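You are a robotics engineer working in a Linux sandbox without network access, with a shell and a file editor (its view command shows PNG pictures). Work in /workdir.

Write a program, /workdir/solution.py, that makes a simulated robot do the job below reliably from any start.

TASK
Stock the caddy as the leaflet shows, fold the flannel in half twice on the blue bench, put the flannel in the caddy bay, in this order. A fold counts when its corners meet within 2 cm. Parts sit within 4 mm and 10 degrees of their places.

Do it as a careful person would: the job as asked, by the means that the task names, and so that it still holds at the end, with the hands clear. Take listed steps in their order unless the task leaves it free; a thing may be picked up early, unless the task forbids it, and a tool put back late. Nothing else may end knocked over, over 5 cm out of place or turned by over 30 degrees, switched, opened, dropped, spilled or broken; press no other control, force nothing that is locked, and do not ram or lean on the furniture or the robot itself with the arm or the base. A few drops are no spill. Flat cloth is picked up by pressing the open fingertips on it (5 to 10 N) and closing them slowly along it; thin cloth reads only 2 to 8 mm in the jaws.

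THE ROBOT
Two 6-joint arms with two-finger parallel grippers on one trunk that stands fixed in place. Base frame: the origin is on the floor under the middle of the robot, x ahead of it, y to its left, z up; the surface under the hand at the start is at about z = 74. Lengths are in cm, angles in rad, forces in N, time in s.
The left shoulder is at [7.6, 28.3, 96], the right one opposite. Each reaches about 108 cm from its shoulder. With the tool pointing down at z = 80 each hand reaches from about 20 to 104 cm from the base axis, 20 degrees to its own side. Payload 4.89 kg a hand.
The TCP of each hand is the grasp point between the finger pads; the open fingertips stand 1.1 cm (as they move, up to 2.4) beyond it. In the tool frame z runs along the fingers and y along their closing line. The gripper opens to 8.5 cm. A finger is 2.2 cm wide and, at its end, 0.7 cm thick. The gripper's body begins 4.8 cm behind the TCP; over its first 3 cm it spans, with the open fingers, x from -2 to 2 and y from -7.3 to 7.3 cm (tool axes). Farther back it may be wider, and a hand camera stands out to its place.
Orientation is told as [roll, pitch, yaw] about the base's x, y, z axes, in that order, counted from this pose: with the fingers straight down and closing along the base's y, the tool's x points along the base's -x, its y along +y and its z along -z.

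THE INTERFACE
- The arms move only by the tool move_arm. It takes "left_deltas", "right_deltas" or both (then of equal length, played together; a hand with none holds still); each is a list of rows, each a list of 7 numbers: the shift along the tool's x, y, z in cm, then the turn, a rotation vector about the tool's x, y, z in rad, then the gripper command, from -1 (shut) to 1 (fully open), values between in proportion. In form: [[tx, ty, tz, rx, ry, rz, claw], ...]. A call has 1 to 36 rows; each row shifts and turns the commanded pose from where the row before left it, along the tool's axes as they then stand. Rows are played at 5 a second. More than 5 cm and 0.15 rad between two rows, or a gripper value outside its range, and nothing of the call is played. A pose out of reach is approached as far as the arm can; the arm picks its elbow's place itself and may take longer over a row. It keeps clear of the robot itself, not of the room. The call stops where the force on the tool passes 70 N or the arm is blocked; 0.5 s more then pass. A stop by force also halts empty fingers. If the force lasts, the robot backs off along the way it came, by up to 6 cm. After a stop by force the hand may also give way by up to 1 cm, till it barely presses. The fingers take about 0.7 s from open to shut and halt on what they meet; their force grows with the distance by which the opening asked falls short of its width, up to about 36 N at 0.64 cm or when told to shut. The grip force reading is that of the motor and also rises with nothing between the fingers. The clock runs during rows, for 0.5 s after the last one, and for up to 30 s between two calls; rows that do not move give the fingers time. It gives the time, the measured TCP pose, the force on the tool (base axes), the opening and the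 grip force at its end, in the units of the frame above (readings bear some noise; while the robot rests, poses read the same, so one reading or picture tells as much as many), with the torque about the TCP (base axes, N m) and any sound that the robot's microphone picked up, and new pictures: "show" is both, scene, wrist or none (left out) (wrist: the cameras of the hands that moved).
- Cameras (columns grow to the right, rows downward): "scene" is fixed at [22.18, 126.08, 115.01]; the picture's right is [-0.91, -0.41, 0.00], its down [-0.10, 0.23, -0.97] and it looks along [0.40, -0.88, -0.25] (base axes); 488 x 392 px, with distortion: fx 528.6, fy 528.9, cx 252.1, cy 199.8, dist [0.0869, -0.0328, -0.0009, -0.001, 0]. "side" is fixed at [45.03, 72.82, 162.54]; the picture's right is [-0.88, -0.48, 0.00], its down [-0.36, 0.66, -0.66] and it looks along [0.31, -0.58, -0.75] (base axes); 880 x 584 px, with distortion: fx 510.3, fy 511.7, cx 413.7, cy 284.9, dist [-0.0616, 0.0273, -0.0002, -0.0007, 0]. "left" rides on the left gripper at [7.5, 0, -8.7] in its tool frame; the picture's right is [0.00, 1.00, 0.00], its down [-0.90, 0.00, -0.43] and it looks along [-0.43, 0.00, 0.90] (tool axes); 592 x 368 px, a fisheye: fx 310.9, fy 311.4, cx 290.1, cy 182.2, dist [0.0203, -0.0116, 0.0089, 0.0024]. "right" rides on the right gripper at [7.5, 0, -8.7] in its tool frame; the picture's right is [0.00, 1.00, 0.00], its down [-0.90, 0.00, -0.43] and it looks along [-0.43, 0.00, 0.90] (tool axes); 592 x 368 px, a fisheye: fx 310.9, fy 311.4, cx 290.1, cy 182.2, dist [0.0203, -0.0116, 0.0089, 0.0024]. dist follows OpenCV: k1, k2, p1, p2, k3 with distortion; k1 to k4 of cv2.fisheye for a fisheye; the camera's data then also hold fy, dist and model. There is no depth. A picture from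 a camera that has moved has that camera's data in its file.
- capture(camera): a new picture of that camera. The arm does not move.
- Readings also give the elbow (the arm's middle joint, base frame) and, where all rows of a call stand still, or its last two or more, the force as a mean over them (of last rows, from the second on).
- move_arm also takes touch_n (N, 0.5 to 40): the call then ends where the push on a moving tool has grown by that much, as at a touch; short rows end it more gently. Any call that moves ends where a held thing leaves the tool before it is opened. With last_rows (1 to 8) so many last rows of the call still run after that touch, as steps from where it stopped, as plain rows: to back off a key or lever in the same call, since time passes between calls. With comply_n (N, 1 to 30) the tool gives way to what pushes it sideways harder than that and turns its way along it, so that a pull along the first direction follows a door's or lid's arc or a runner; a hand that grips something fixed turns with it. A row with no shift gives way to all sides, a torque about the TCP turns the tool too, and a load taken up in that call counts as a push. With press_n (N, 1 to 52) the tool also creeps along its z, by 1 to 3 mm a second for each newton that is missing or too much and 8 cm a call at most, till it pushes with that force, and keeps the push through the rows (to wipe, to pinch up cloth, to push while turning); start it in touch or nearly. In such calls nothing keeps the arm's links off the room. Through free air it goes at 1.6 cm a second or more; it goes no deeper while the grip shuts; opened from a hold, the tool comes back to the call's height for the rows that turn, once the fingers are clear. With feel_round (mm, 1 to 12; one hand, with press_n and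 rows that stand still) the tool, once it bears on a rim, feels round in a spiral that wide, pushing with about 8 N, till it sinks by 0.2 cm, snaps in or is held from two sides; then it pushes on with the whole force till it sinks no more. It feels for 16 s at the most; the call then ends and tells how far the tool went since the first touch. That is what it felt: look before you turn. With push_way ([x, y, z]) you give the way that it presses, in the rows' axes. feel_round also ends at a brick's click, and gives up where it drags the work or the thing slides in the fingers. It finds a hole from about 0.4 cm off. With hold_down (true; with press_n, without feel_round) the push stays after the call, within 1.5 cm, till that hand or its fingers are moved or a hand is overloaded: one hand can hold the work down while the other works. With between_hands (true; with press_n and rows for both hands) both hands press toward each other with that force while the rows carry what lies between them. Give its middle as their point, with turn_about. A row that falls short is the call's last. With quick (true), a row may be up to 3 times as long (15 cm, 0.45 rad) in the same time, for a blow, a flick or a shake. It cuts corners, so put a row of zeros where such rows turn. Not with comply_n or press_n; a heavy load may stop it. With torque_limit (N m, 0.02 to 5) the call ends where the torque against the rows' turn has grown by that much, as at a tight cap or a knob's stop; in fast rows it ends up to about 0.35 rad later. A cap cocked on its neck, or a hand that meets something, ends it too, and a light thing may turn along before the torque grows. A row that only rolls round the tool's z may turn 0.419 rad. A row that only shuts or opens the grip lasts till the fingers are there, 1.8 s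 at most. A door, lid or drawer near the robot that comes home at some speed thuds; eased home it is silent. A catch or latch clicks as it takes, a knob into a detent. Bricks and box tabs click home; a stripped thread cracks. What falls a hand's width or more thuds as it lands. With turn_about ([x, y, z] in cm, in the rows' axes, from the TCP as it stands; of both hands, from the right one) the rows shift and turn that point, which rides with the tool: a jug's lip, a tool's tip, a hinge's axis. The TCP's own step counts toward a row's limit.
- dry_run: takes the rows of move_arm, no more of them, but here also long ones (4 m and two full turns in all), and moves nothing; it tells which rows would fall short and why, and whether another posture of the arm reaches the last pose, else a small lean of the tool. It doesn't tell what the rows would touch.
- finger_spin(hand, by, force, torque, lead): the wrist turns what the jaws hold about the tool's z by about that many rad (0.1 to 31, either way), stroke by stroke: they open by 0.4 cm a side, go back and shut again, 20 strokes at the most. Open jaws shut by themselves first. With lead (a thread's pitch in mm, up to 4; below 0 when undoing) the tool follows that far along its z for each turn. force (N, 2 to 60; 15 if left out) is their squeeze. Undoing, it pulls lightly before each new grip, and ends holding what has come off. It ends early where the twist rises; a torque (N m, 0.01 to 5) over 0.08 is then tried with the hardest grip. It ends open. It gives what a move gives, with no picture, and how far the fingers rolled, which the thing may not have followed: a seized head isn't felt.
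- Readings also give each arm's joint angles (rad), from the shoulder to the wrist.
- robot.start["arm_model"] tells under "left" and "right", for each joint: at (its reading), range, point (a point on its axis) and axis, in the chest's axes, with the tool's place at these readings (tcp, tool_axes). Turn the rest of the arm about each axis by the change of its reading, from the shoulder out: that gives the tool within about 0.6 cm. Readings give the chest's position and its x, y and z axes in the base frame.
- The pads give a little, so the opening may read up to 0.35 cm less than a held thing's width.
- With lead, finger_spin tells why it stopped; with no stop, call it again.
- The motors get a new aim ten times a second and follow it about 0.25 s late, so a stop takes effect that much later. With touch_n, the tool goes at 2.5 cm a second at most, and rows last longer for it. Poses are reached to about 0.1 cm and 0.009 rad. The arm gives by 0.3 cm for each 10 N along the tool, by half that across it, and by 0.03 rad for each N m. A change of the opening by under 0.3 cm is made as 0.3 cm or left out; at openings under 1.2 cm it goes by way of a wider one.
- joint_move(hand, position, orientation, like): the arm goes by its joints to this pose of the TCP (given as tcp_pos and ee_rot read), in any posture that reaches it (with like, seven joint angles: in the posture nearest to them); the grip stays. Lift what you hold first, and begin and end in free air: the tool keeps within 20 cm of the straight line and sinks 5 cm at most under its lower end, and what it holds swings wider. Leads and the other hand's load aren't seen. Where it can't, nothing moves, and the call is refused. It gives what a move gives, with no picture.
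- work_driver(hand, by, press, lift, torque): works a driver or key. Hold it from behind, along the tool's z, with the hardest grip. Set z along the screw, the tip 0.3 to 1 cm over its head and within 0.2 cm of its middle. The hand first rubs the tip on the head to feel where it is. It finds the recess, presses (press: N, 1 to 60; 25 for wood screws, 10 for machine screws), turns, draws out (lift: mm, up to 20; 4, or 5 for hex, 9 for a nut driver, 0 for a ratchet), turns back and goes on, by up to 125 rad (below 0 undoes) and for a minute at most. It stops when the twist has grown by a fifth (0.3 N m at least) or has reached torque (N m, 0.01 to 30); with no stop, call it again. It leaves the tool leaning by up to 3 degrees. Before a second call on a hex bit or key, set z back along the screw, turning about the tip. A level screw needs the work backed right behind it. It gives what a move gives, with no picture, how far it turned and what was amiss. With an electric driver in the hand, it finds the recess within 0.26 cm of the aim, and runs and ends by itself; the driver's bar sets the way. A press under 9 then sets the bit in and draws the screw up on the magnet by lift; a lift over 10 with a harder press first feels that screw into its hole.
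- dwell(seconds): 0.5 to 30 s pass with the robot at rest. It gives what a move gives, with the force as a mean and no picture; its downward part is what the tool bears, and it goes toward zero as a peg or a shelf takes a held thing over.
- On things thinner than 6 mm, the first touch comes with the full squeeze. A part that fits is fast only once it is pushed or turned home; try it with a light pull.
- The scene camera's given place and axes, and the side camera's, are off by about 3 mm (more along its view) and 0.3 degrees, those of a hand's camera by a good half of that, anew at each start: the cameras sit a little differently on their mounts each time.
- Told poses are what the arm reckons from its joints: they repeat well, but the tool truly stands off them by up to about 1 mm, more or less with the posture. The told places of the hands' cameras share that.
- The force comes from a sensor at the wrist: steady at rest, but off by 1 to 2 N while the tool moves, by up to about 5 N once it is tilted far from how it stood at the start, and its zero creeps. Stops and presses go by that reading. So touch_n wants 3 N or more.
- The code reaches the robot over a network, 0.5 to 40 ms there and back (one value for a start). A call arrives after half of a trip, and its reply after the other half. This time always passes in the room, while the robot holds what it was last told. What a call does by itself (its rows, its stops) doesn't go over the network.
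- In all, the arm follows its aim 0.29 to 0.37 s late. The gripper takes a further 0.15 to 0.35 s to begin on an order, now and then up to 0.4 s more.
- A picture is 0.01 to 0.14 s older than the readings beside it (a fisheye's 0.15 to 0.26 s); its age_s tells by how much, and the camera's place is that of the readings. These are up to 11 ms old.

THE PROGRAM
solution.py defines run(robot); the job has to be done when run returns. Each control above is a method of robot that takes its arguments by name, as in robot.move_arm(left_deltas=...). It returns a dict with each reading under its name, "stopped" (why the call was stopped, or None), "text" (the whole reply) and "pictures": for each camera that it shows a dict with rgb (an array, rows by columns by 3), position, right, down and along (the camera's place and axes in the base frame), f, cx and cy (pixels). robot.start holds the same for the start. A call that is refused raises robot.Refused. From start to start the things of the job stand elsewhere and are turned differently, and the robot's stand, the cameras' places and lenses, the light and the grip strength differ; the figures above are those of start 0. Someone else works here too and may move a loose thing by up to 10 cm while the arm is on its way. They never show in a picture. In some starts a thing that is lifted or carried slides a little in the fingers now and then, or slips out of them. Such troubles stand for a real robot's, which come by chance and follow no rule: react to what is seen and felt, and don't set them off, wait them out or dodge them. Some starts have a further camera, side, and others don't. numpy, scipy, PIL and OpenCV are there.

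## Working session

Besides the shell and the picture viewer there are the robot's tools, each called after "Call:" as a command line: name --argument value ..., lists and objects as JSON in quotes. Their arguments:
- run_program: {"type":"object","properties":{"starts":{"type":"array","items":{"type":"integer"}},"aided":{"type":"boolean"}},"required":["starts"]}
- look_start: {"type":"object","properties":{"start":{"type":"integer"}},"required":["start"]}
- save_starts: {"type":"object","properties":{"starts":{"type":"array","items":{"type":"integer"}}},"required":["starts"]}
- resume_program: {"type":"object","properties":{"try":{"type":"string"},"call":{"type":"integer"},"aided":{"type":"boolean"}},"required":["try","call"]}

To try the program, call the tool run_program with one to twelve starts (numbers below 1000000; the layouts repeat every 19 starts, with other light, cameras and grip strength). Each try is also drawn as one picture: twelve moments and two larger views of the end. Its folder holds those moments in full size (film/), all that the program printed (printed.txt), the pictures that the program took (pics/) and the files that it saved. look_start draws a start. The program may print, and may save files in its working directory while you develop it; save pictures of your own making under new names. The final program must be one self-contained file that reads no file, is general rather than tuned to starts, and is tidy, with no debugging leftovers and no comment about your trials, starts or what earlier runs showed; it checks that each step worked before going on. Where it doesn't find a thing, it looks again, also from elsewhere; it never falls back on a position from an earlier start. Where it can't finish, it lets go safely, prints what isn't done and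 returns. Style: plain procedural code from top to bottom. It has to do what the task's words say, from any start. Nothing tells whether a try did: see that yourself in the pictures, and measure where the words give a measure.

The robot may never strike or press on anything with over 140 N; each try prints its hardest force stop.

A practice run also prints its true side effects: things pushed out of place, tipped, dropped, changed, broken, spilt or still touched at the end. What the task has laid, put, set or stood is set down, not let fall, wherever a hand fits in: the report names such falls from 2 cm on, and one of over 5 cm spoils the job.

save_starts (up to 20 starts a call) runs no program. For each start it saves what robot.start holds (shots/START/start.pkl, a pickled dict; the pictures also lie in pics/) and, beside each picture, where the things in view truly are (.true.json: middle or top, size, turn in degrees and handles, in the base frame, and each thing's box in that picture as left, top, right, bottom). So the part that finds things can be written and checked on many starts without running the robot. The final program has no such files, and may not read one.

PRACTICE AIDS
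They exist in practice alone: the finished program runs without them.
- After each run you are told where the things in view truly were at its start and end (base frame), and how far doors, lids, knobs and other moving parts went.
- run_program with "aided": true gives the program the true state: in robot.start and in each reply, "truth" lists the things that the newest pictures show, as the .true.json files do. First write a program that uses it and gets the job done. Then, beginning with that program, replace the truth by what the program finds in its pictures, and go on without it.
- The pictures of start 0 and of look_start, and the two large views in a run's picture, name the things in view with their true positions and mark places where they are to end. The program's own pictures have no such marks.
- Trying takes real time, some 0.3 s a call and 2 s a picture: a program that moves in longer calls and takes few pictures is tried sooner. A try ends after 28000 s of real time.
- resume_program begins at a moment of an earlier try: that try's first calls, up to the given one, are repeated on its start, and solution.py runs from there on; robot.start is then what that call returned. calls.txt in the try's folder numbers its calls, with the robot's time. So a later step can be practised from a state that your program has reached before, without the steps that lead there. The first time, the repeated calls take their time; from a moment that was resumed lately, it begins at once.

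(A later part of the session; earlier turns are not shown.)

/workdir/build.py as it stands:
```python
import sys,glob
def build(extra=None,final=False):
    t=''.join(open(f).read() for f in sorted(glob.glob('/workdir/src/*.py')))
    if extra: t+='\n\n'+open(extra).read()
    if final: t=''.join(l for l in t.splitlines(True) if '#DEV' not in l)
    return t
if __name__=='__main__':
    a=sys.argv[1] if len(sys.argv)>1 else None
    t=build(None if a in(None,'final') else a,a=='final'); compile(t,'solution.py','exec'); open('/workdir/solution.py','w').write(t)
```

```bash
cd /workdir; cat src/e_flannel.py src/f_handle.py
```

```text
# ---------------------------------------------------------------- seeing the flannel

SHORT_SIDE, LONG_SIDE = 29.1, 33.1
STRIDE = 0.1
INSET = 4.0


def flannel_mask(view):
    """The flannel's pixels beside the caddy and the block, whose wood looks like the flannel's sheen."""
    warm = view["colour"][..., 0] - view["colour"][..., 2]
    level = np.maximum(cv2.dilate(warm, disc(4)), 0.5 * np.exp(view["light"]))
    solid = (warm > 0.45 * level) | (view["red"] - view["blue"] > 0.9)
    orange = cv2.morphologyEx(coloured(view, "flannel").astype(np.uint8), cv2.MORPH_OPEN, disc(2)) > 0
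    block = clouds_of("block", state["block"]["middle"], state["block"]["axes"])
    wood = hull_mask(view, caddy_clouds() + block, 2) | ((view["red"] < 0.45) & (view["light"] > 0.1))
    pale = cv2.morphologyEx(((view["red"] > 0.46) & (view["blue"] < -0.25) & ~wood).astype(np.uint8), cv2.MORPH_OPEN, disc(2))
    labels, count = ndimage.label(solid & (cv2.dilate(pale | orange, disc(5)) > 0) & view["seen"] & ~wood)
    votes = np.bincount(labels[orange & (view["red"] > 0.62)], minlength=count + 1) * (np.arange(count + 1) > 0)
    return ndimage.binary_fill_holes(labels == votes.argmax()) & (votes.max() > 60)


def flannel_outline(views):
    """Evenly spaced points round the flannel, anticlockwise, and whether bare bench is seen beside each."""
    masks = [flannel_mask(view) for view in views]
    spots = np.vstack([on_level(view, np.argwhere(mask)[::9, ::-1], BENCH_Z) for view, mask in zip(views, masks)])
    if len(spots) < 30:
        raise Trouble("the flannel is not in sight")
    origin = np.median(spots, 0) - [35.0, 35.0, -0.1]
    cells = origin + STRIDE * np.stack([*np.mgrid[:700, :700], np.zeros((700, 700))], -1)
    cloth, bare = False, False
    for view, mask in zip(views, masks):
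        pixels = project(view, cells)
        share = sample(cv2.GaussianBlur(mask.astype(np.float32), (0, 0), 0.7), pixels)
        blue = cv2.dilate(((view["red"] - view["blue"] < 0.25) & (view["light"] > -0.9) & view["seen"]).astype(np.uint8), disc(3))
        clear = cv2.erode(view["seen"].astype(np.uint8), disc(4), borderValue=0)
        cloth, bare = cloth | (share > 0.5), bare | ((share <= 0.5) & (sample(blue & clear, pixels) > 0.5))
    sheet = largest((cv2.morphologyEx(cloth.astype(np.uint8), cv2.MORPH_CLOSE, disc(10)) > 0) & ~bare).astype(np.uint8)
    if sheet.sum() * STRIDE ** 2 < 10:
        raise Trouble("the flannel is not in sight")
    border = max(cv2.findContours(sheet, cv2.RETR_EXTERNAL, cv2.CHAIN_APPROX_NONE)[0], key=len)[:, 0]
    if cv2.contourArea(border, True) > 0:
        border = border[::-1]
    real = sample(cv2.dilate(bare.astype(np.uint8), disc(2)), border)
    points = origin[:2] + STRIDE * ndimage.gaussian_filter1d(border[:, ::-1].astype(float), 1.5, axis=0, mode="wrap")
    run = np.r_[0, np.cumsum(np.linalg.norm(np.diff(points, axis=0), axis=1))]
    even = np.arange(0, run[-1], STRIDE)
    return np.stack([np.interp(even, run, axis) for axis in points.T], 1), np.interp(even, run, real) > 0.99


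def fit_line(points):
    """A point on the line, its direction from the first point to the last, and the scatter about it."""
    middle = points.mean(0)
    _, sizes, directions = np.linalg.svd(points - middle, full_matrices=False)
    return middle, directions[0] * np.sign(directions[0] @ (points[-1] - points[0])), sizes[1] / math.sqrt(len(points))


def straight_run(points, real, index, way, skip):
    """The line that the outline follows from `skip` points past the index on, and for how long."""
    cells = (index + way * np.arange(skip, 300)) % len(points)
    line, length = fit_line(points[cells[:20]]), 20
    for end in range(25, len(cells), 5):
        longer = fit_line(points[cells[:end]])
        stray = abs((points[cells[end]] - longer[0]) @ across(longer[1]))
        if longer[2] > 0.06 + 0.0012 * end or stray > 0.25 + 0.003 * end or not real[cells[end]]:
            break
        line, length = longer if end <= 70 else line, end
    return (*line, (skip + length) * STRIDE, real[cells[:20]].mean())


def corner_at(points, real, index, skip):
    """The corner that two straight runs make round this point, or None."""
    first, out, rough, length, seen = straight_run(points, real, index, 1, skip)
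    second, home, other_rough, other_length, other_seen = straight_run(points, real, index, -1, skip)
    angle = wrap(bearing(home) - bearing(out))
    if not 0.6 < angle < 2.3 or min(seen, other_seen) < 0.7 or not real[index]:
        return None
    apex = first + out * np.linalg.solve(np.array([out, -home]).T, second - first)[0]
    inward = unit(out + home)
    blunt = ((points[(index + np.arange(-20, 21)) % len(points)] - apex) @ inward).min()
    score = (0.1 * min(length, 8) + 0.1 * min(other_length, 8) - 2.0 * abs(angle - math.pi / 2)
             - 0.6 * abs(blunt - 0.25) - 3.0 * (rough + other_rough) - 0.01 * (skip - 8))
    return {"apex": apex, "tip": apex + (blunt - 0.2) * inward, "inward": inward, "arms": (out, home),
            "lengths": (length, other_length), "angle": angle, "blunt": blunt, "score": score}


def find_corners(points, real):
    """Places where the outline looks like a corner of the sheet, the likeliest first."""
    back, ahead = points - np.roll(points, 25, 0), np.roll(points, -25, 0) - points
    turn = wrap(np.arctan2(ahead[:, 1], ahead[:, 0]) - np.arctan2(back[:, 1], back[:, 0]))
    corners = []
    for index in np.nonzero((turn == ndimage.maximum_filter1d(turn, 41, mode="wrap")) & (turn > 0.7))[0]:
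        fits = [corner for corner in (corner_at(points, real, index, skip) for skip in (8, 22)) if corner]
        corners += sorted(fits, key=lambda corner: -corner["score"])[:1]
    return sorted(corners, key=lambda corner: -corner["score"])


def inward_ways(points):
    """The way into the cloth at each point of the outline."""
    along = np.roll(points, -10, 0) - np.roll(points, 10, 0)
    return along[:, ::-1] * [-1, 1] / (np.linalg.norm(along, axis=1, keepdims=True) + 1e-9)


def find_edges(points, real):
    """Edges of the sheet that the outline follows from a corner on.

    Each has a spot (xy, way inward) beside the corner and one as far along as it shows, and how far these are from the corners.
    """
    inward = inward_ways(points)
    corners = [corner for corner in find_corners(points, real) if corner["score"] > -0.4 and abs(corner["angle"] - math.pi / 2) < 0.4]
    edges = []
    for corner, index in ((corner, index) for corner in corners for index in (0, 1)):
        arm = corner["arms"][index]
        normal = across(arm) * (1 - 2 * index)
        run, off = (points - corner["apex"]) @ arm, (points - corner["apex"]) @ normal
        follows = real & (np.abs(off) < 0.7 + 0.08 * run) & (inward @ normal > 0.85) & (run < LONG_SIDE + 1)
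        steady = ndimage.uniform_filter1d(follows.astype(float), 25, mode="wrap") > 0.9
        if not (steady & (np.abs(run - INSET) < 1.0)).any():
            continue
        covered = np.histogram(run[follows], np.arange(0.0, LONG_SIDE + 2))[0] > 4
        shown = max((np.arange(1, len(covered) + 1) * covered)[np.cumsum(covered) > 0.75 * np.arange(len(covered))], default=0)
        gaps = [(other, other["apex"] - corner["apex"]) for other in corners]
        ends = [other for other, gap in gaps if SHORT_SIDE - 2.5 < np.linalg.norm(gap) < min(LONG_SIDE + 1, shown + INSET)
                and min(unit(gap) @ arm, -unit(gap) @ other["arms"][1 - index]) > 0.97]
        aims = [corner["apex"] + INSET * arm, corner["apex"] + min(shown - 1.3, max(SHORT_SIDE - INSET, shown - INSET + 0.5)) * arm]
        if ends:
            aims[1] = ends[0]["apex"] + INSET * ends[0]["arms"][1 - index]
        picks = [np.argmin(np.linalg.norm(points - aim, axis=1) + 100 * ~steady) for aim in aims]
        insets = [np.linalg.norm(points[pick] - end["apex"]) for pick, end in zip(picks, [corner] + ends)]
        whole = len(insets) == 2 and max(insets) < INSET + 1.5
        edges.append({"spots": [(points[pick], unit(inward[pick] + normal)) for pick in picks], "insets": insets, "whole": whole,
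                      "span": np.linalg.norm(points[picks[0]] - points[picks[1]]),
                      "score": min(end["score"] for end in [corner] + (ends[:1] if whole else []))})
    return edges


def note_room(views):
    """Maps the things on the bench other than the flannel."""
    cloth = np.any([to_map(view, flannel_mask(view)) > 0.5 for view in views], 0)
    free = bare_bench(views) | (cv2.dilate(cloth.astype(np.uint8), disc(2)) > 0)
    sightings = np.sum([to_map(view, cv2.erode(view["seen"].astype(np.uint8), disc(3), borderValue=0)) > 0.5 for view in views], 0)
    state["free"] = free | (state.get("free", sightings == 0) & (sightings < 2))
    note_things(state["free"])


def find_flannel():
    views = survey()
    note_room(views)
    state["flannel"] = flannel_outline(views)[0].mean(0)


def find_front():
    """Looks down on the bench's near edge. Keeps a point on it and the angle from there onto the bench."""
    x = MAP_XY[state["top"]][:, 0].min() + 4.0
    travel({hand: route(hand, *camera_pose([x, 16.0 * SIDE[hand], BENCH_Z + 36.0], 0.0, -0.25 * AHEAD), BENCH_Z + 16, OPEN) for hand in HANDS},
           step=4.8, rest=2)
    points = np.zeros((0, 2))
    for view in map(look, HANDS):
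        blue, other = (to_map(view, mask) > 0.5 for mask in (view["bench"], view["seen"] & ~view["bench"] & ~flannel_mask(view)))
        step = blue[4:] & blue[2:-2] & other[1:-3] & other[:-4] & (np.abs(state["inside"][2:-2]) < 2.5)
        points = np.vstack([points, MAP_XY[2:-2][step] - CELL / 2 * AHEAD])
    points = points[(np.abs(points[:, 1]) < 40) & (points[:, 0] < x + 1)]
    if len(points) < 80:
        raise Trouble("the bench's near edge is not in sight")
    offset, slope = least_squares(lambda line: line[0] + line[1] * points[:, 1] - points[:, 0], [np.median(points[:, 0]), 0.0],
                                  loss="cauchy", f_scale=0.2).x
    state["front"] = offset * AHEAD, -math.atan(slope)
    log("front", len(points), state["front"])  #DEV


def overhang(xy):
    """How far this place is beyond the bench's near edge."""
    point, angle = state["front"]
    return (point - xy) @ heading(angle)


def watching_pose(hand, xy, distance):
    """A pose that has this place in the middle of the picture's free part."""
    for lean in np.arange(0.0, 1.0, 0.05):
        axes = tool_axes(0.0, lean * outward(hand, xy))
        position = at_height(xy, BENCH_Z) - distance * axes @ unit([-0.3, 0.0, 1.0]) - axes @ CAMERA_AT
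        if spare_reach(hand, position, axes) > 1.5:
            return position, axes
    raise Trouble("a place on the bench is out of reach")


def overview():
    """The flannel's outline as both hands see it from above."""
    for _ in range(3):
        xy = state["flannel"]
        goals = {hand: watching_pose(hand, [xy[0], np.clip(xy[1] + 11 * SIDE[hand], *sorted((-10 * SIDE[hand], 50 * SIDE[hand])))], 45.0)
                 for hand in HANDS}
        travel({hand: [(*goals[hand], OPEN)] for hand in HANDS}, step=4.8, rest=2)
        views = [look(hand) for hand in HANDS]
        try:
            points, real = flannel_outline(views)
        except Trouble:
            views = survey()
            points, real = flannel_outline(views)
        state["flannel"] = (points.min(0) + points.max(0)) / 2
        if np.linalg.norm(state["flannel"] - xy) < 7:
            break
    note_room(views)
    ft("overview")  #DEV
    return points, real
# ---------------------------------------------------------------- handling the flannel

TIP = 2.4
NIP = 3.6
LIP = 0.75
LAYER = 0.11


def tip_of(hand):
    return place_of(hand) + TIP * axes_of(hand)[:, 2]


def holds(hand):
    return state["asked"][hand] == 0 and opening(hand) > 0.045


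def standing(xy, height, yaw, lean):
    axes = tool_axes(yaw, lean)
    return at_height(xy, BENCH_Z + height) - TIP * axes[:, 2], axes


def tip_pose(hand, xy, height, yaw, tilt):
    """The pose that has the fingertips there, tilted as asked, and leaning outward no more than the arm needs; or None."""
    away = outward(hand, xy)
    plane = bearing(away) + 0.17 * SIDE[hand]
    yaw = min(max(yaw, plane - 2.55, -3.0), plane + 2.55, 3.0)
    for lean in np.arange(0.0, 1.4, 0.03):
        if lean and np.linalg.norm(tilt + lean * away) > max(min(0.62 + 0.03 * height, 1.1), np.linalg.norm(tilt)):
            break
        pose = standing(xy, height, yaw, tilt + lean * away)
        if spare_reach(hand, *pose) > 1.5:
            return pose
    return None


def tip_poses(points, slack=20):
    """Poses for (xy, height, yaw, tilt) of one hand or both.

    Two hands lean apart as far as they must to keep clear. What is out of reach is drawn nearer as a whole, by `slack` at most.
    """
    middle = np.mean([point[0][:2] for point in points.values()], 0)
    for short in range(slack + 1):
        for apart in np.arange(0.0, 0.65, 0.05):
            poses = {hand: tip_pose(hand, xy[:2] - short * unit(middle), height, yaw, tilt + apart * unit(middle - xy[:2]))
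                     for hand, (xy, height, yaw, tilt) in points.items()}
            if not all(poses.values()):
                break
            if len(poses) == 1 or gap_between(*(arm_balls(hand, *pose) for hand, pose in poses.items())) > 1.5:
                if short: log("SHORT", short, points)  #DEV
                return poses
    raise Trouble("the hands cannot reach that far")


def guide(ways, **options):
    """Takes the fingertips through lists of (xy, height over the bench, yaw, tilt)."""
    stages = [tip_poses(dict(zip(ways, points))) for points in zip(*ways.values())]
    return travel({hand: [stage[hand] for stage in stages] for hand in ways}, **options)


def carry(ways, step=2.5, rest=1):
    """Guides the fingertips, and checks that the flannel came along."""
    arrived = guide(ways, step=step, rest=rest)
    if not all(holds(hand) for hand in ways):
        raise Trouble("the flannel slipped out of the fingers")
    if not arrived:
        raise Trouble("an arm was stopped while it carried the flannel")


def pinch_choices(hand, xy, inward, yaw_wish, turns, slope):
    """(cost, pose) for the ways to stand both fingertips round this place, closing along `inward` but for a turn."""
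    choices = []
    for turn in turns:
        for flip in (-math.pi / 2, math.pi / 2):
            yaw = wrap(bearing(inward) + flip + turn)
            for lean in np.arange(-0.56, 0.57, 0.07):
                position, axes = standing(xy, 0.0, yaw, lean * heading(yaw) + slope * inward)
                if abs(yaw) < 2.9 and abs(yaw - yaw_wish) < 3.7 and spare_reach(hand, position + 3 * UP, axes) > 0.7:
                    choices.append((abs(turn) + abs(lean) + 2 * lean ** 2 + 0.1 * abs(yaw - yaw_wish), (position, axes)))
    return sorted(choices, key=lambda choice: choice[0])


def plan_pinch(spots, yaw_wishes, nip=NIP, layers=1, turns=(0.0,)):
    """The cheapest way to pinch the flannel's edge at (xy, way inward) with one hand or both, as (cost, poses).

    One fingertip comes down on the bench just outside the edge, the other on the cloth.
    """
    tips = np.array([xy - LIP * inward for xy, inward in spots.values()])
    room = np.minimum(map_value(state["room"], tips), 3.0 * map_value(state["inside"], tips))
    crowding = 0.4 * np.maximum(5.0 - room, 0).sum() if room.min() > 1.2 else math.inf
    choices = {hand: pinch_choices(hand, xy + (nip / 2 - LIP) * inward, inward, yaw_wishes[hand], turns, layers * LAYER / nip)[:40]
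               for hand, (xy, inward) in spots.items()}
    if len(spots) == 1:
        return next(((cost + crowding, {hand: pose}) for hand in spots for cost, pose in choices[hand]), (math.inf, None))
    left, right = ([(cost, pose, arm_balls(hand, *pose)) for cost, pose in choices[hand]] for hand in HANDS)
    for first, second in sorted(((first, second) for first in left for second in right), key=lambda pair: pair[0][0] + pair[1][0]):
        if gap_between(first[2], second[2]) > 1.5:
            return first[0] + second[0] + crowding, {"left": first[1], "right": second[1]}
    return math.inf, None


def pinch(poses, width, press):
    """Presses the open fingertips on the cloth and closes them slowly. Gives the hands that caught none of it."""
    for hand, (position, axes) in poses.items():
        move(hand, position - 0.6 * UP, axes, step=0.3, touch_n=3.0)
    hs = {h: round(place_of(h)[2] - poses[h][0][2], 2) for h in poses}  #DEV
    widths = [width, width, *np.arange(width, 0.8, -0.35), 0.0, 0.0]
    play({hand: [(*state["pose"][hand], opened) for opened in widths] for hand in poses}, press_n=press)
    for h in poses: log("PINCH", h, tip_of(h)[:2], width, "h", hs[h], "w", opening(h), state["reply"][h + "_grip_force"], "ypl", np.r_[yaw_and_lean(axes_of(h))])  #DEV
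    return [hand for hand in poses if not holds(hand)]


def come_over(poses, width, height):
    """Brings the open hands, each from its own side, to `height` above these poses."""
    aside = 7.0 * (len(poses) - 1) * np.array([0, 1, 0])
    first = tip_poses({hand: (position + TIP * axes[:, 2] + SIDE[hand] * aside, height + 7.0, *yaw_and_lean(axes))
                       for hand, (position, axes) in poses.items()})
    if not travel({hand: [(*first[hand], width), (position + height * UP, axes)] for hand, (position, axes) in poses.items()}, step=3.5, rest=2):
        raise Trouble("an arm was stopped on its way to the flannel")


def edge_shift(hand, xy, inward):
    """Looks how far inward of this place the flannel's edge really is."""
    points, real = flannel_outline([look(hand)])
    depth, aside = (points - xy) @ inward, (points - xy) @ across(inward)
    near = real & (np.abs(depth) < 2.0) & (np.abs(aside) < 1.2)
    if near.sum() < 8:
        raise Trouble("the flannel is not where it was")
    log("edge shift", hand, depth[near].min().round(2), np.median(depth[near]).round(2))  #DEV
    return np.percentile(depth[near], 20)


def take(spots, poses, nip=NIP, press=7.0):
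    """Pinches the flannel's edge with each of these hands, a second time harder where the first catches nothing."""
    if poses is None:
        raise Trouble("the flannel is out of reach")
    state.update({("inward", hand): bearing(inward) for hand, (_, inward) in spots.items()})
    come_over(poses, nip, 6.5)
    poses = {hand: (position + at_height(edge_shift(hand, *spots[hand]) * spots[hand][1], 0.0), axes) for hand, (position, axes) in poses.items()}
    travel({hand: [(position + 2.5 * UP,)] for hand, (position, _) in poses.items()}, step=1.5)
    missed = pinch(poses, nip, press)
    if missed:
        travel({hand: [(place_of(hand) + 1.5 * UP,), (None, None, nip + 1.0)] for hand in missed}, step=1.5, rest=2)
        missed = pinch({hand: poses[hand] for hand in missed}, nip + 1.0, press + 3.0)
    if missed:
        raise Trouble("the fingers did not catch the flannel")


def withdraw(*hands):
    """Draws the fingers back along their length, then up and apart."""
    travel({hand: [(place_of(hand) - 3.0 * axes_of(hand)[:, 2] + UP,)] for hand in hands}, step=1.8)
    aside = 6.0 * (len(hands) - 1)
    guide({hand: [(tip_of(hand)[:2] + aside * SIDE[hand] * LEFT, 13.0, yaw_of(hand), 0.0)] for hand in hands}, step=2.5)


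def release(*hands):
    travel({hand: [(None, None, 1.4), (place_of(hand) + 0.4 * UP, None, 2.8)] for hand in hands}, rest=3)
    withdraw(*hands)


def strip(way, runs, half_widths):
    """Points that cover a shape which lies along `way` and has these half widths."""
    return np.array([run * way + side * across(way) for run in np.linspace(runs[0], runs[-1], 2 + int((runs[-1] - runs[0]) / 2))
                     for side in np.linspace(-1, 1, 11) * np.interp(run, runs, half_widths)])


def hold_of(hands, xy, angle):
    """How the hands hold an edge whose middle is at xy and whose cloth lies toward `angle`: (offset aside, yaw against it)."""
    return {hand: ((tip_of(hand)[:2] - xy) @ across(heading(angle)), yaw_of(hand) - angle) for hand in hands}


def held_at(hold, xy, height, angle, tilt):
    """Where the fingertips are with the held edge's middle at xy, the cloth toward `angle` and the tips tilted that way."""
    return {hand: (xy + aside * across(heading(angle)), height, angle + yaw, tilt * heading(angle)) for hand, (aside, yaw) in hold.items()}


def strain(hold, stages):
    """How far the hands must lean from the tilt asked, and how near they come to things, at the worst of these stages."""
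    worst = 0.0
    for stage in stages:
        points = held_at(hold, *stage)
        try:
            poses = tip_poses(points, slack=0)
        except Trouble:
            return math.inf
        for hand, pose in poses.items():
            lean = np.linalg.norm(yaw_and_lean(pose[1])[1] - points[hand][3])
            worst = max(worst, lean / (1.0 + 0.1 * stage[1]) + 0.5 * overlap(arm_balls(hand, *pose), 3.0))
    return worst


def swing(hold, stages, **options):
    """Carries the held edge through stages of (xy of its middle, height, angle of the way into the cloth, tilt)."""
    points = [held_at(hold, *stage) for stage in stages]
    carry({hand: [point[hand] for point in points] for hand in hold}, **options)
    state.update({("inward", hand): stages[-1][2] for hand in hold})


def hang(hold, start, angle, goal, new_angle, height, tilt=0.0):
    """Lifts the held edge until the cloth hangs free, turns it and brings it to `goal`."""
    peeled = start + 0.3 * min(height, 22.0) * heading(angle)
    stages = [(start + 1.5 * heading(angle), 5.0, angle, 0.0), (peeled, min(height, 22.0), angle, 0.0)]
    stages += [(peeled + share * (goal - peeled), height + 2.0, angle + share * (new_angle - angle), share * tilt) for share in (0.25, 0.5, 0.75, 1.0)]
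    swing(hold, stages + [(goal, height, new_angle, tilt)], rest=4)
    ft("hang", True)  #DEV


def best_place(options, shape, stages, margin):
    """Where to lay down what hangs from the hands: near the bench's middle, `margin` clear of things and within easy reach.

    The options are (merit, hold, angle now, angle in which the cloth is to trail), the shape is a strip's runs, half widths and
    offset to the first hand's side, and the stages are (run, height, tilt). Gives the hands' end and the best option.
    """
    places = MAP_XY[::4, ::4].reshape(-1, 2)
    places = places[map_value(state["inside"], places, -9.0) > 0]
    home = state["front"][0] + 15.0 * AHEAD
    plans = [(-math.inf, None, None)]
    for option in options:
        merit, hold, _, angle = option
        way = heading(angle)
        footprint = strip(way, *shape[:2]) + shape[2] * np.sign(next(iter(hold.values()))[0]) * across(way)
        room = map_value(state["room"], places[:, None] + footprint, 9.0).min(1)
        inside = map_value(state["inside"], places[:, None] + footprint, -9.0).min(1)
        scores = merit + np.minimum(room, margin) + 2 * np.minimum(inside, 2.0) - 0.1 * np.linalg.norm(places + footprint.mean(0) - home, axis=1)
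        for _ in range(25):
            score, end = scores.max(), places[scores.argmax()]
            if score < max(plan[0] for plan in plans):
                break
            plans.append((score - 4.0 * strain(hold, [(end + run * way, height, angle, tilt) for run, height, tilt in stages]), end, option))
            plans[-1] += (room[scores.argmax()], inside[scores.argmax()], (score - plans[-1][0]) / 4)  #DEV
            scores[np.linalg.norm(places - end, axis=1) < 3.0] = -math.inf
    plan = max(plans, key=lambda plan: plan[0])
    if plan[1] is None:
        raise Trouble("there is no place in reach to lay the flannel")
    log("place", plan[1], "angle %.2f room %.1f inside %.1f strain %.2f" % (plan[2][3], *plan[3:]), len(plans)); plan = plan[:3]  #DEV
    return plan[1:]


def lay_down(start, options, shape, margin, tilt):
    """Hangs the flannel from the hands and drags it down onto the bench at the best place. Gives the way that it trails."""
    free = shape[0][-1]
    stages = [(free + 5.5, free + 5.0, 0.0), (0.55 * free + 4.0, 0.55 * free, tilt / 3), (3.0, 2.2, tilt), (0.0, 1.2, tilt)]
    end, (_, hold, angle, new_angle) = best_place(options, shape, stages, margin)
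    way = heading(new_angle)
    state["flannel"] = end + free / 2 * way
    hang(hold, start, angle, end + stages[0][0] * way, new_angle, free + 3.0)
    swing(hold, [(end + run * way, height, new_angle, tilt) for run, height, tilt in stages[1:]], step=0.8 + free / 22)
    return way
```

```bash
cd /workdir; cat src/g_spread.py; cat off.py; cat an3.py
```

```text
# ---------------------------------------------------------------- spreading the flannel

def plan_pair(pair, nip=NIP, layers=1, turns=(0.0,)):
    """The cheapest way for both hands to take these two spots and then stand side by side, as (cost, spots, poses)."""
    options = [(math.inf, None, None)]
    for first, second in (pair, pair[::-1]):
        turn = wrap(bearing(first[0] - second[0]) - math.pi / 2)
        if abs(turn) < 1.8:
            spots = {"left": first, "right": second}
            cost, poses = plan_pinch(spots, {hand: turn - SIDE[hand] * math.pi / 2 for hand in HANDS}, nip, layers, turns)
            options.append((cost + 0.3 * abs(turn), spots, poses))
    return min(options, key=lambda option: option[0])


def pair_hold(inward=None):
    """The middle between the hands, the angle from there into the cloth, and how they hold it.

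    Without `inward` the hands hold one edge, and each is to turn its bit of it square to the line between them.
    """
    gap = (tip_of("left") - tip_of("right"))[:2]
    ways = {hand: heading(state["inward", hand]) for hand in HANDS}
    middle = tip_of("right")[:2] + gap / 2
    angle = bearing(across(gap) * np.sign(across(gap) @ (sum(ways.values()) if inward is None else inward)))
    hold = hold_of(HANDS, middle, angle)
    if inward is None:
        hold = {hand: (aside, yaw - wrap(bearing(ways[hand]) - angle)) for hand, (aside, yaw) in hold.items()}
    return middle, angle, hold


def lay_out(shape, tilt, inward=None):
    """Lays down the flannel that both hands hold, flat as far as this hold allows, and lets go."""
    middle, angle, hold = pair_hold(inward)
    square = angle + wrap(bearing(np.sign(hold["left"][0]) * heading(state["front"][1])) - angle)
    lay_down(middle, [(-2.5 * abs(slant), hold, angle, square + slant) for slant in (0.0, -0.25, 0.25, -0.5, 0.5)], shape, 5.0, tilt)
    state["held line"] = [tip_of(hand)[:2] for hand in HANDS]
    rel("laid", HANDS)  #DEV
    release(*HANDS)


def lay_sheet(offset=0.0):
    """Lays out the flannel that hangs by one edge, with its middle `offset` toward the left hand."""
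    lay_out(((-2.0, LONG_SIDE - 2.0), (LONG_SIDE / 2,) * 2, offset), 0.5)


def draw_out(hand):
    """Drags the flannel that one hand holds down toward that hand's side. Gives the way that it trails."""
    start, angle = tip_of(hand)[:2], state["inward", hand]
    hold = hold_of([hand], start, angle)
    twist = hold[hand][1]
    options = [(slant, hold, angle, wrap(math.pi + SIDE[hand] * slant + twist) - twist) for slant in (1.6, 1.3, 1.0, 0.7)]
    return lay_down(start, options, ((0.0, 24.0, 38.5), (3.0, 9.0, 5.0), 0.0), 4.0, 0.2)


def plan_single(hands, points, real, aims):
    """The best pinch on the outline near one of the (aim, merit) and clear of all corners, as (spots, poses)."""
    inward, tips = inward_ways(points), [corner["tip"] for corner in find_corners(points, real)] + [np.zeros(2)]
    usable = ndimage.minimum_filter1d(real, 21, mode="wrap") & (np.linalg.norm(points[:, None] - tips, axis=-1).min(1) > INSET)
    worth = np.max([merit - 0.5 * np.linalg.norm(points - aim, axis=1) for aim, merit in aims], 0)
    options = [(-math.inf, None, None)]
    for index in sorted(np.nonzero(usable)[0][::10], key=lambda index: -worth[index]):
        for hand in hands if worth[index] > max(option[0] for option in options) else ():
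            spots = {hand: (points[index], inward[index])}
            cost, poses = plan_pinch(spots, {hand: 0.0}, turns=(0.0, -0.3, 0.3, -0.6, 0.6))
            options.append((worth[index] - cost - 0.02 * abs(points[index][1] - 30 * SIDE[hand]), spots, poses))
    return max(options, key=lambda option: option[0])[1:]


def beside_corners(points, real, near=None):
    """(aim, merit) on the edges that leave the outline's corners, the farther from the tip the better."""
    return [(corner["apex"] + np.clip(length - 2.0, INSET, 8.0) * arm, corner["score"] + 0.15 * min(length, 10.0))
            for corner in find_corners(points, real) if near is None or np.linalg.norm(corner["tip"] - near) < 4.0
            for arm, length in zip(corner["arms"], corner["lengths"])]


def open_out(points, real):
    """Draws the flannel out long, takes its far end with the other hand and lays it down with one fold, so that edges show."""
    spots, poses = plan_single(HANDS, points, real, beside_corners(points, real) + [(points[points[:, 0].argmin()], -2.0)])
    for least in (33.0, 30.0, 25.0):
        if spots is None:
            raise Trouble("no edge of the flannel is in reach")
        hand, = spots
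        park(OTHER[hand])
        take(spots, poses)
        way, held = draw_out(hand), tip_of(hand)[:2]
        travel({OTHER[hand]: [(*watching_pose(OTHER[hand], held + 30.0 * way, 32.0), OPEN)]}, step=4.8, rest=2)
        points, real = flannel_outline([look(OTHER[hand])])
        farthest = points[((points - held) @ way).argmax()]
        spots, poses = plan_single([OTHER[hand]], points, real, beside_corners(points, real, farthest) + [(farthest, -2.0)])
        log("KITE", round(np.linalg.norm(farthest - held), 1), farthest, spots); ft("kite")  #DEV
        if spots and np.linalg.norm(farthest - held) > least and gap_between(
                arm_balls(hand, *state["pose"][hand]), arm_balls(OTHER[hand], *poses[OTHER[hand]])) > 3.0:
            take(spots, poses)
            lay_out(((-2.0, 4.0, 26.0), (21.0, 20.0, 6.0), 0.0), 0.05, -AHEAD)
            return
        release(hand)


def was_held(edge):
    """Whether this is the line by which the flannel was last laid out."""
    if "held line" not in state:
        return False
    first, second = state["held line"]
    return all(abs((xy - first) @ across(unit(second - first))) < 4.0 for xy, _ in edge["spots"])


def choose_edge(points, real):
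    """The edge that is most worth taking with both hands, with its spots and poses, or None."""
    options = []
    for edge in sorted(find_edges(points, real), key=lambda edge: -edge["span"])[:8]:
        if edge["span"] > 10.0 and not was_held(edge):
            cost, spots, poses = plan_pair(edge["spots"], turns=(0.0, -0.35, 0.35))
            log("edge", [spot[0] for spot in edge["spots"]], round(edge["span"], 1), edge["whole"], round(edge["score"], 1), round(cost, 1))  #DEV
            if poses:
                merit = min(edge["span"], 21.0) + 8.0 * edge["whole"] + 3.0 * edge["score"] + spots["left"][1] @ AHEAD
                options.append((merit - 2.0 * cost, edge, spots, poses))
    return max(options, key=lambda option: option[0])[1:] if options else None


def spread(points, real, afresh):
    """One step toward a flat sheet: lays the flannel out by the best edge that shows, else or `afresh` by two far ends."""
    choice = None if afresh else choose_edge(points, real)
    log("SPREAD", choice and (round(choice[0]["span"], 1), choice[0]["whole"], np.round(choice[0]["insets"], 1)))  #DEV
    if choice is None:
        open_out(points, real)
        return
    edge, spots, poses = choice
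    take(spots, poses)
    beyond = 0.0 if edge["whole"] else (SHORT_SIDE + LONG_SIDE) / 4 - INSET - edge["span"] / 2
    lay_sheet(beyond if spots["right"] is edge["spots"][0] else -beyond)


def lower_flannel():
    """After a mishap: lays down what the hands still hold, and takes them up."""
    holding = [hand for hand in HANDS if holds(hand)]
    empty = [hand for hand in HANDS if hand not in holding]
    if empty:
        travel({hand: [(None, None, max(state["asked"][hand], 3.0))] for hand in empty}, rest=2)
        travel({hand: [(place_of(hand) - 4.0 * axes_of(hand)[:, 2] + 4.0 * UP,)] for hand in empty}, step=2.0)
        park(*empty)
    try:
        if len(holding) == 2:
            lay_sheet()
        elif holding:
            draw_out(*holding)
            release(*holding)
    except Trouble:
        travel({hand: [(at_height(place_of(hand), BENCH_Z + 6.0),)] for hand in holding}, step=2.0, touch_n=8.0)
        release(*holding)
import sys,glob,json,pickle; sys.path.insert(0,'/workdir')
import build as _b
exec(compile(_b.build(),'/workdir/all.py','exec')); open('/workdir/all.py','w').write(_b.build())
from devcam import load
from truth import truth
from mont import mont
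state.update(mount={h:np.zeros(6) for h in HANDS},pose={})
CAMAX=np.array([[0,1,0],[-0.9024,0,-0.4309],[-0.4309,0,0.9024]]).T
def vpng(f,width=8.5):
    p=load(f); h='left' if 'left' in f.split('/')[-1] else 'right'
    A=np.array([p['right'],p['down'],p['along']]).T@CAMAX.T
    return make_view(p,h,(p['position']-A@CAMERA_AT,A),width)
def vpkl(f):
    p,h,pose,w,m,T=pickle.load(open(f,'rb')); state['mount'][h]=m
    v=make_view(p,h,pose,w); v['hand']=h; v['T']={t['name']:t for t in T or []}; v['width']=w
    import re
    st=int(re.search(r'start(\d+)',f).group(1))%19; t=truth(st); b=(t if isinstance(t,dict) else {x['name']:x for x in t})['caddy bay']['top']; state['caddy']=np.array([b[0]-3.8,b[1],0,76.3])
    k=(t if isinstance(t,dict) else {x['name']:x for x in t})['dauber block']; k=v['T'].get('dauber block',k); yw=math.radians(k['yaw']); state['block']=dict(middle=np.array(k['centre']),yaw=yw,axes=spin(yw*UP))
    return v
def bgr(v,g=1.3): return cv2.convertScaleAbs(np.ascontiguousarray(v['rgb'][:,:,::-1]),alpha=g)
def outline(im,m,c):
    cv2.drawContours(im,cv2.findContours(m.astype(np.uint8),cv2.RETR_LIST,cv2.CHAIN_APPROX_NONE)[0],-1,c,1)
import sys,re,glob,numpy as np,itertools
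np.set_printoptions(precision=1,suppress=True,linewidth=200,sign=' ')
# an3.py RUNGLOB [regex] : compact log with corner distances
pat=sys.argv[2] if len(sys.argv)>2 else 'FT|ROUND|BOX|TROUBLE|END|CRASH|shift|bites|flip|slide|bay|REL'
for d in sorted(glob.glob('runs/'+sys.argv[1]+'*')):
    print('==',d[5:])
    for l in open(d+'/log.txt'):
        if ' mv ' in l or not re.search(pat,l): continue
        l=re.sub(r'^\[(\d+)\|(\d+)\|\d+\]',r'\2',l.rstrip()); l=re.sub(r' +',' ',l).replace('np.float64','').replace('array','').replace('[ ','[').replace(' ]',']')
        m=re.search(r'FT (\w+) (\[\[.*?\]\]) open (\S+) top (\S+)',l)
        if m:
            c=np.array(eval(m.group(2))); D=np.linalg.norm(c[:,None]-c,axis=-1); s=[D[i,(i+1)%4] for i in range(4)]
            f1=min(max(s[0],s[2]),max(s[1],s[3])); c[:,2]-=74
            l=f"{l.split()[0]} {m.group(1)} "+' '.join('(%.1f %.1f %.1f)'%tuple(p) for p in c)+f" f1 {f1:.1f} f2 {D.max():.1f} o{m.group(3)} t{float(m.group(4))-74:.1f}"
        print(l[:200])
```

```bash
cd /workdir; cat > lint.py <<'E'
import ast,builtins,sys,symtable
import build
for final in (False,True):
    t=build.build(None,final); tree=ast.parse(t)
    top=symtable.symtable(t,'x','exec')
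    g={s.get_name() for s in top.get_symbols() if s.is_assigned() or s.is_imported() or s.is_namespace()}|set(dir(builtins))
    used=set()
    def walk(tb):
        for s in tb.get_symbols():
            if s.is_global() and s.is_referenced():
                used.add(s.get_name())
                if s.get_name() not in g: print(final,'UNDEFINED',s.get_name(),'in',tb.get_name())
        for c in tb.get_children(): walk(c)
    walk(top)
    used|={s.get_name() for s in top.get_symbols() if s.is_referenced()}
    if final: print('unused',sorted(n for n in g-set(dir(builtins))-used))
    names=[n.name for n in tree.body if isinstance(n,ast.FunctionDef)]
    print('dups',{n for n in names if names.count(n)>1}, len(t.splitlines()))
E
python3 lint.py; cat t6.py | head -40; python3 an3.py 038_start35 'ROUND|BOX|KEEP' | head -50
```

```text
dups set() 2173
unused ['run']
dups set() 2090
from off import *
import time
def draw(vs,size=380,R=None):
    pts,real=flannel_outline(vs); cs=find_corners(pts,real); v=vs[0]
    c=(pts.min(0)+pts.max(0))/2; R=R or max((pts.max(0)-pts.min(0)).max()/2+4,12); k=size/(2*R)
    g=np.stack(np.mgrid[:size,:size],-1); xy=c+R-g/k
    px=project(v,np.concatenate([xy,np.full((size,size,1),74.1)],-1)).astype(np.float32)
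    im=cv2.remap(bgr(v),px[...,0],px[...,1],cv2.INTER_LINEAR)
    P=lambda p: tuple(int(x) for x in ((c+R-np.asarray(p)[:2])*k)[::-1])
    for p,r in zip(pts[::4],real[::4]): cv2.circle(im,P(p),1,(0,255,0) if r else (0,0,255),-1)
    T=vs[-1]['T'].get('flannel') or v['T'].get('flannel')
    if T:
        for i,q in enumerate(T['own_corners']): cv2.circle(im,P(q),5,(255,255,255),1)
    for q in cs:
        for a,l in zip(q['arms'],q['lengths']): cv2.line(im,P(q['apex']),P(q['apex']+a*min(l,3)),(0,255,255),1)
        cv2.putText(im,f"{q['score']:.1f}",P(q['apex']+q['inward']*3),0,0.45,(255,255,255),1)
    return im,P,pts,real
if __name__=='__main__':
    fs=[['005_start0/v0002','005_start0/v0003','005_start0/v0005','005_start0/v0006'],['008_start0/v0017','008_start0/v0018'],['009_start0/v0019','009_start0/v0020'],['009_start0/v0035','009_start0/v0036'],['010_start0/v0013'],['010_start0/v0039'],['007_start0/v0010'],['005_start7/v0146']]
    ims=[]
    for f in fs:
        t=time.time(); ims.append(draw([vpkl('runs/'+x+'.pkl') for x in f])[0]); print(time.time()-t)
    mont('v/a.png',ims,4,0.9)
== 038_start35
229 KEEP round 229
229 ROUND 0 folds 0 share 0.21 stale 0
229 BOX 0 [89.16 13.67 0.04 14.36 16.66] wrong 16.34 ragged 2.72 [2.49 0.18 2.05 1.08]
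256 KEEP round 256
256 ROUND 1 folds 0 share 0.69 stale 0
256 BOX 0 [74.87 -0.37 0.67 27.75 30.57] wrong 2.43 ragged 5.94 [0.9 10.83 0. 2.2]
273 KEEP round 273
273 ROUND 2 folds 0 share 0.97 stale 0
273 BOX 0 [72.38 -15.97 0.1 32.63 28.9] wrong 0.50 ragged 0.49 [0.52 -0.18 0.95 0.09]
284 KEEP round 284
284 ROUND 3 folds 0 share 0.97 stale 0
284 BOX 0 [68.74 -14.24 0.04 32.66 28.93] wrong 0.47 ragged 0.64 [0.3 1.75 -0.04 0.26]
301 KEEP round 301
301 ROUND 4 folds 0 share 0.97 stale 0
301 BOX 0 [72.92 -14.61 0. 32.95 28.76] wrong 0.64 ragged 0.64 [0.2 -0.07 0.69 0.75]
312 KEEP round 312
312 ROUND 5 folds 0 share 0.99 stale 0
312 BOX 0 [68.96 -14.7 0.01 33.05 29.09] wrong 0.31 ragged 0.43 [0.5 0.84 0.04 0.29]
335 KEEP round 335
335 ROUND 6 folds 1 share 0.5 stale 0
335 BOX 1 [77.77 -14.54 0.04 16.5 29.58] wrong 0.18 ragged 0.35 [0.57 -0. 0.69 0.16]
346 KEEP round 346
346 ROUND 7 folds 1 share 0.51 stale 0
346 BOX 1 [66.83 -10.56 0.01 29.75 16.66] wrong 0.35 ragged 0.23 [0.3 0.22 -0.1 0.31]
369 KEEP round 369
369 ROUND 8 folds 2 share 0.25 stale 0
369 BOX 2 [73.03 -10.12 0.03 14.5 17.07] wrong 0.57 ragged 0.22 [0.69 0.19 0.24 0.27]
380 KEEP round 380
380 ROUND 9 folds 2 share 0.26 stale 0
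380 BOX 2 [62.18 -13.31 -0.76 17.24 14.59] wrong 0.74 ragged 0.74 [-0.15 0.75 0.31 0.42]
```

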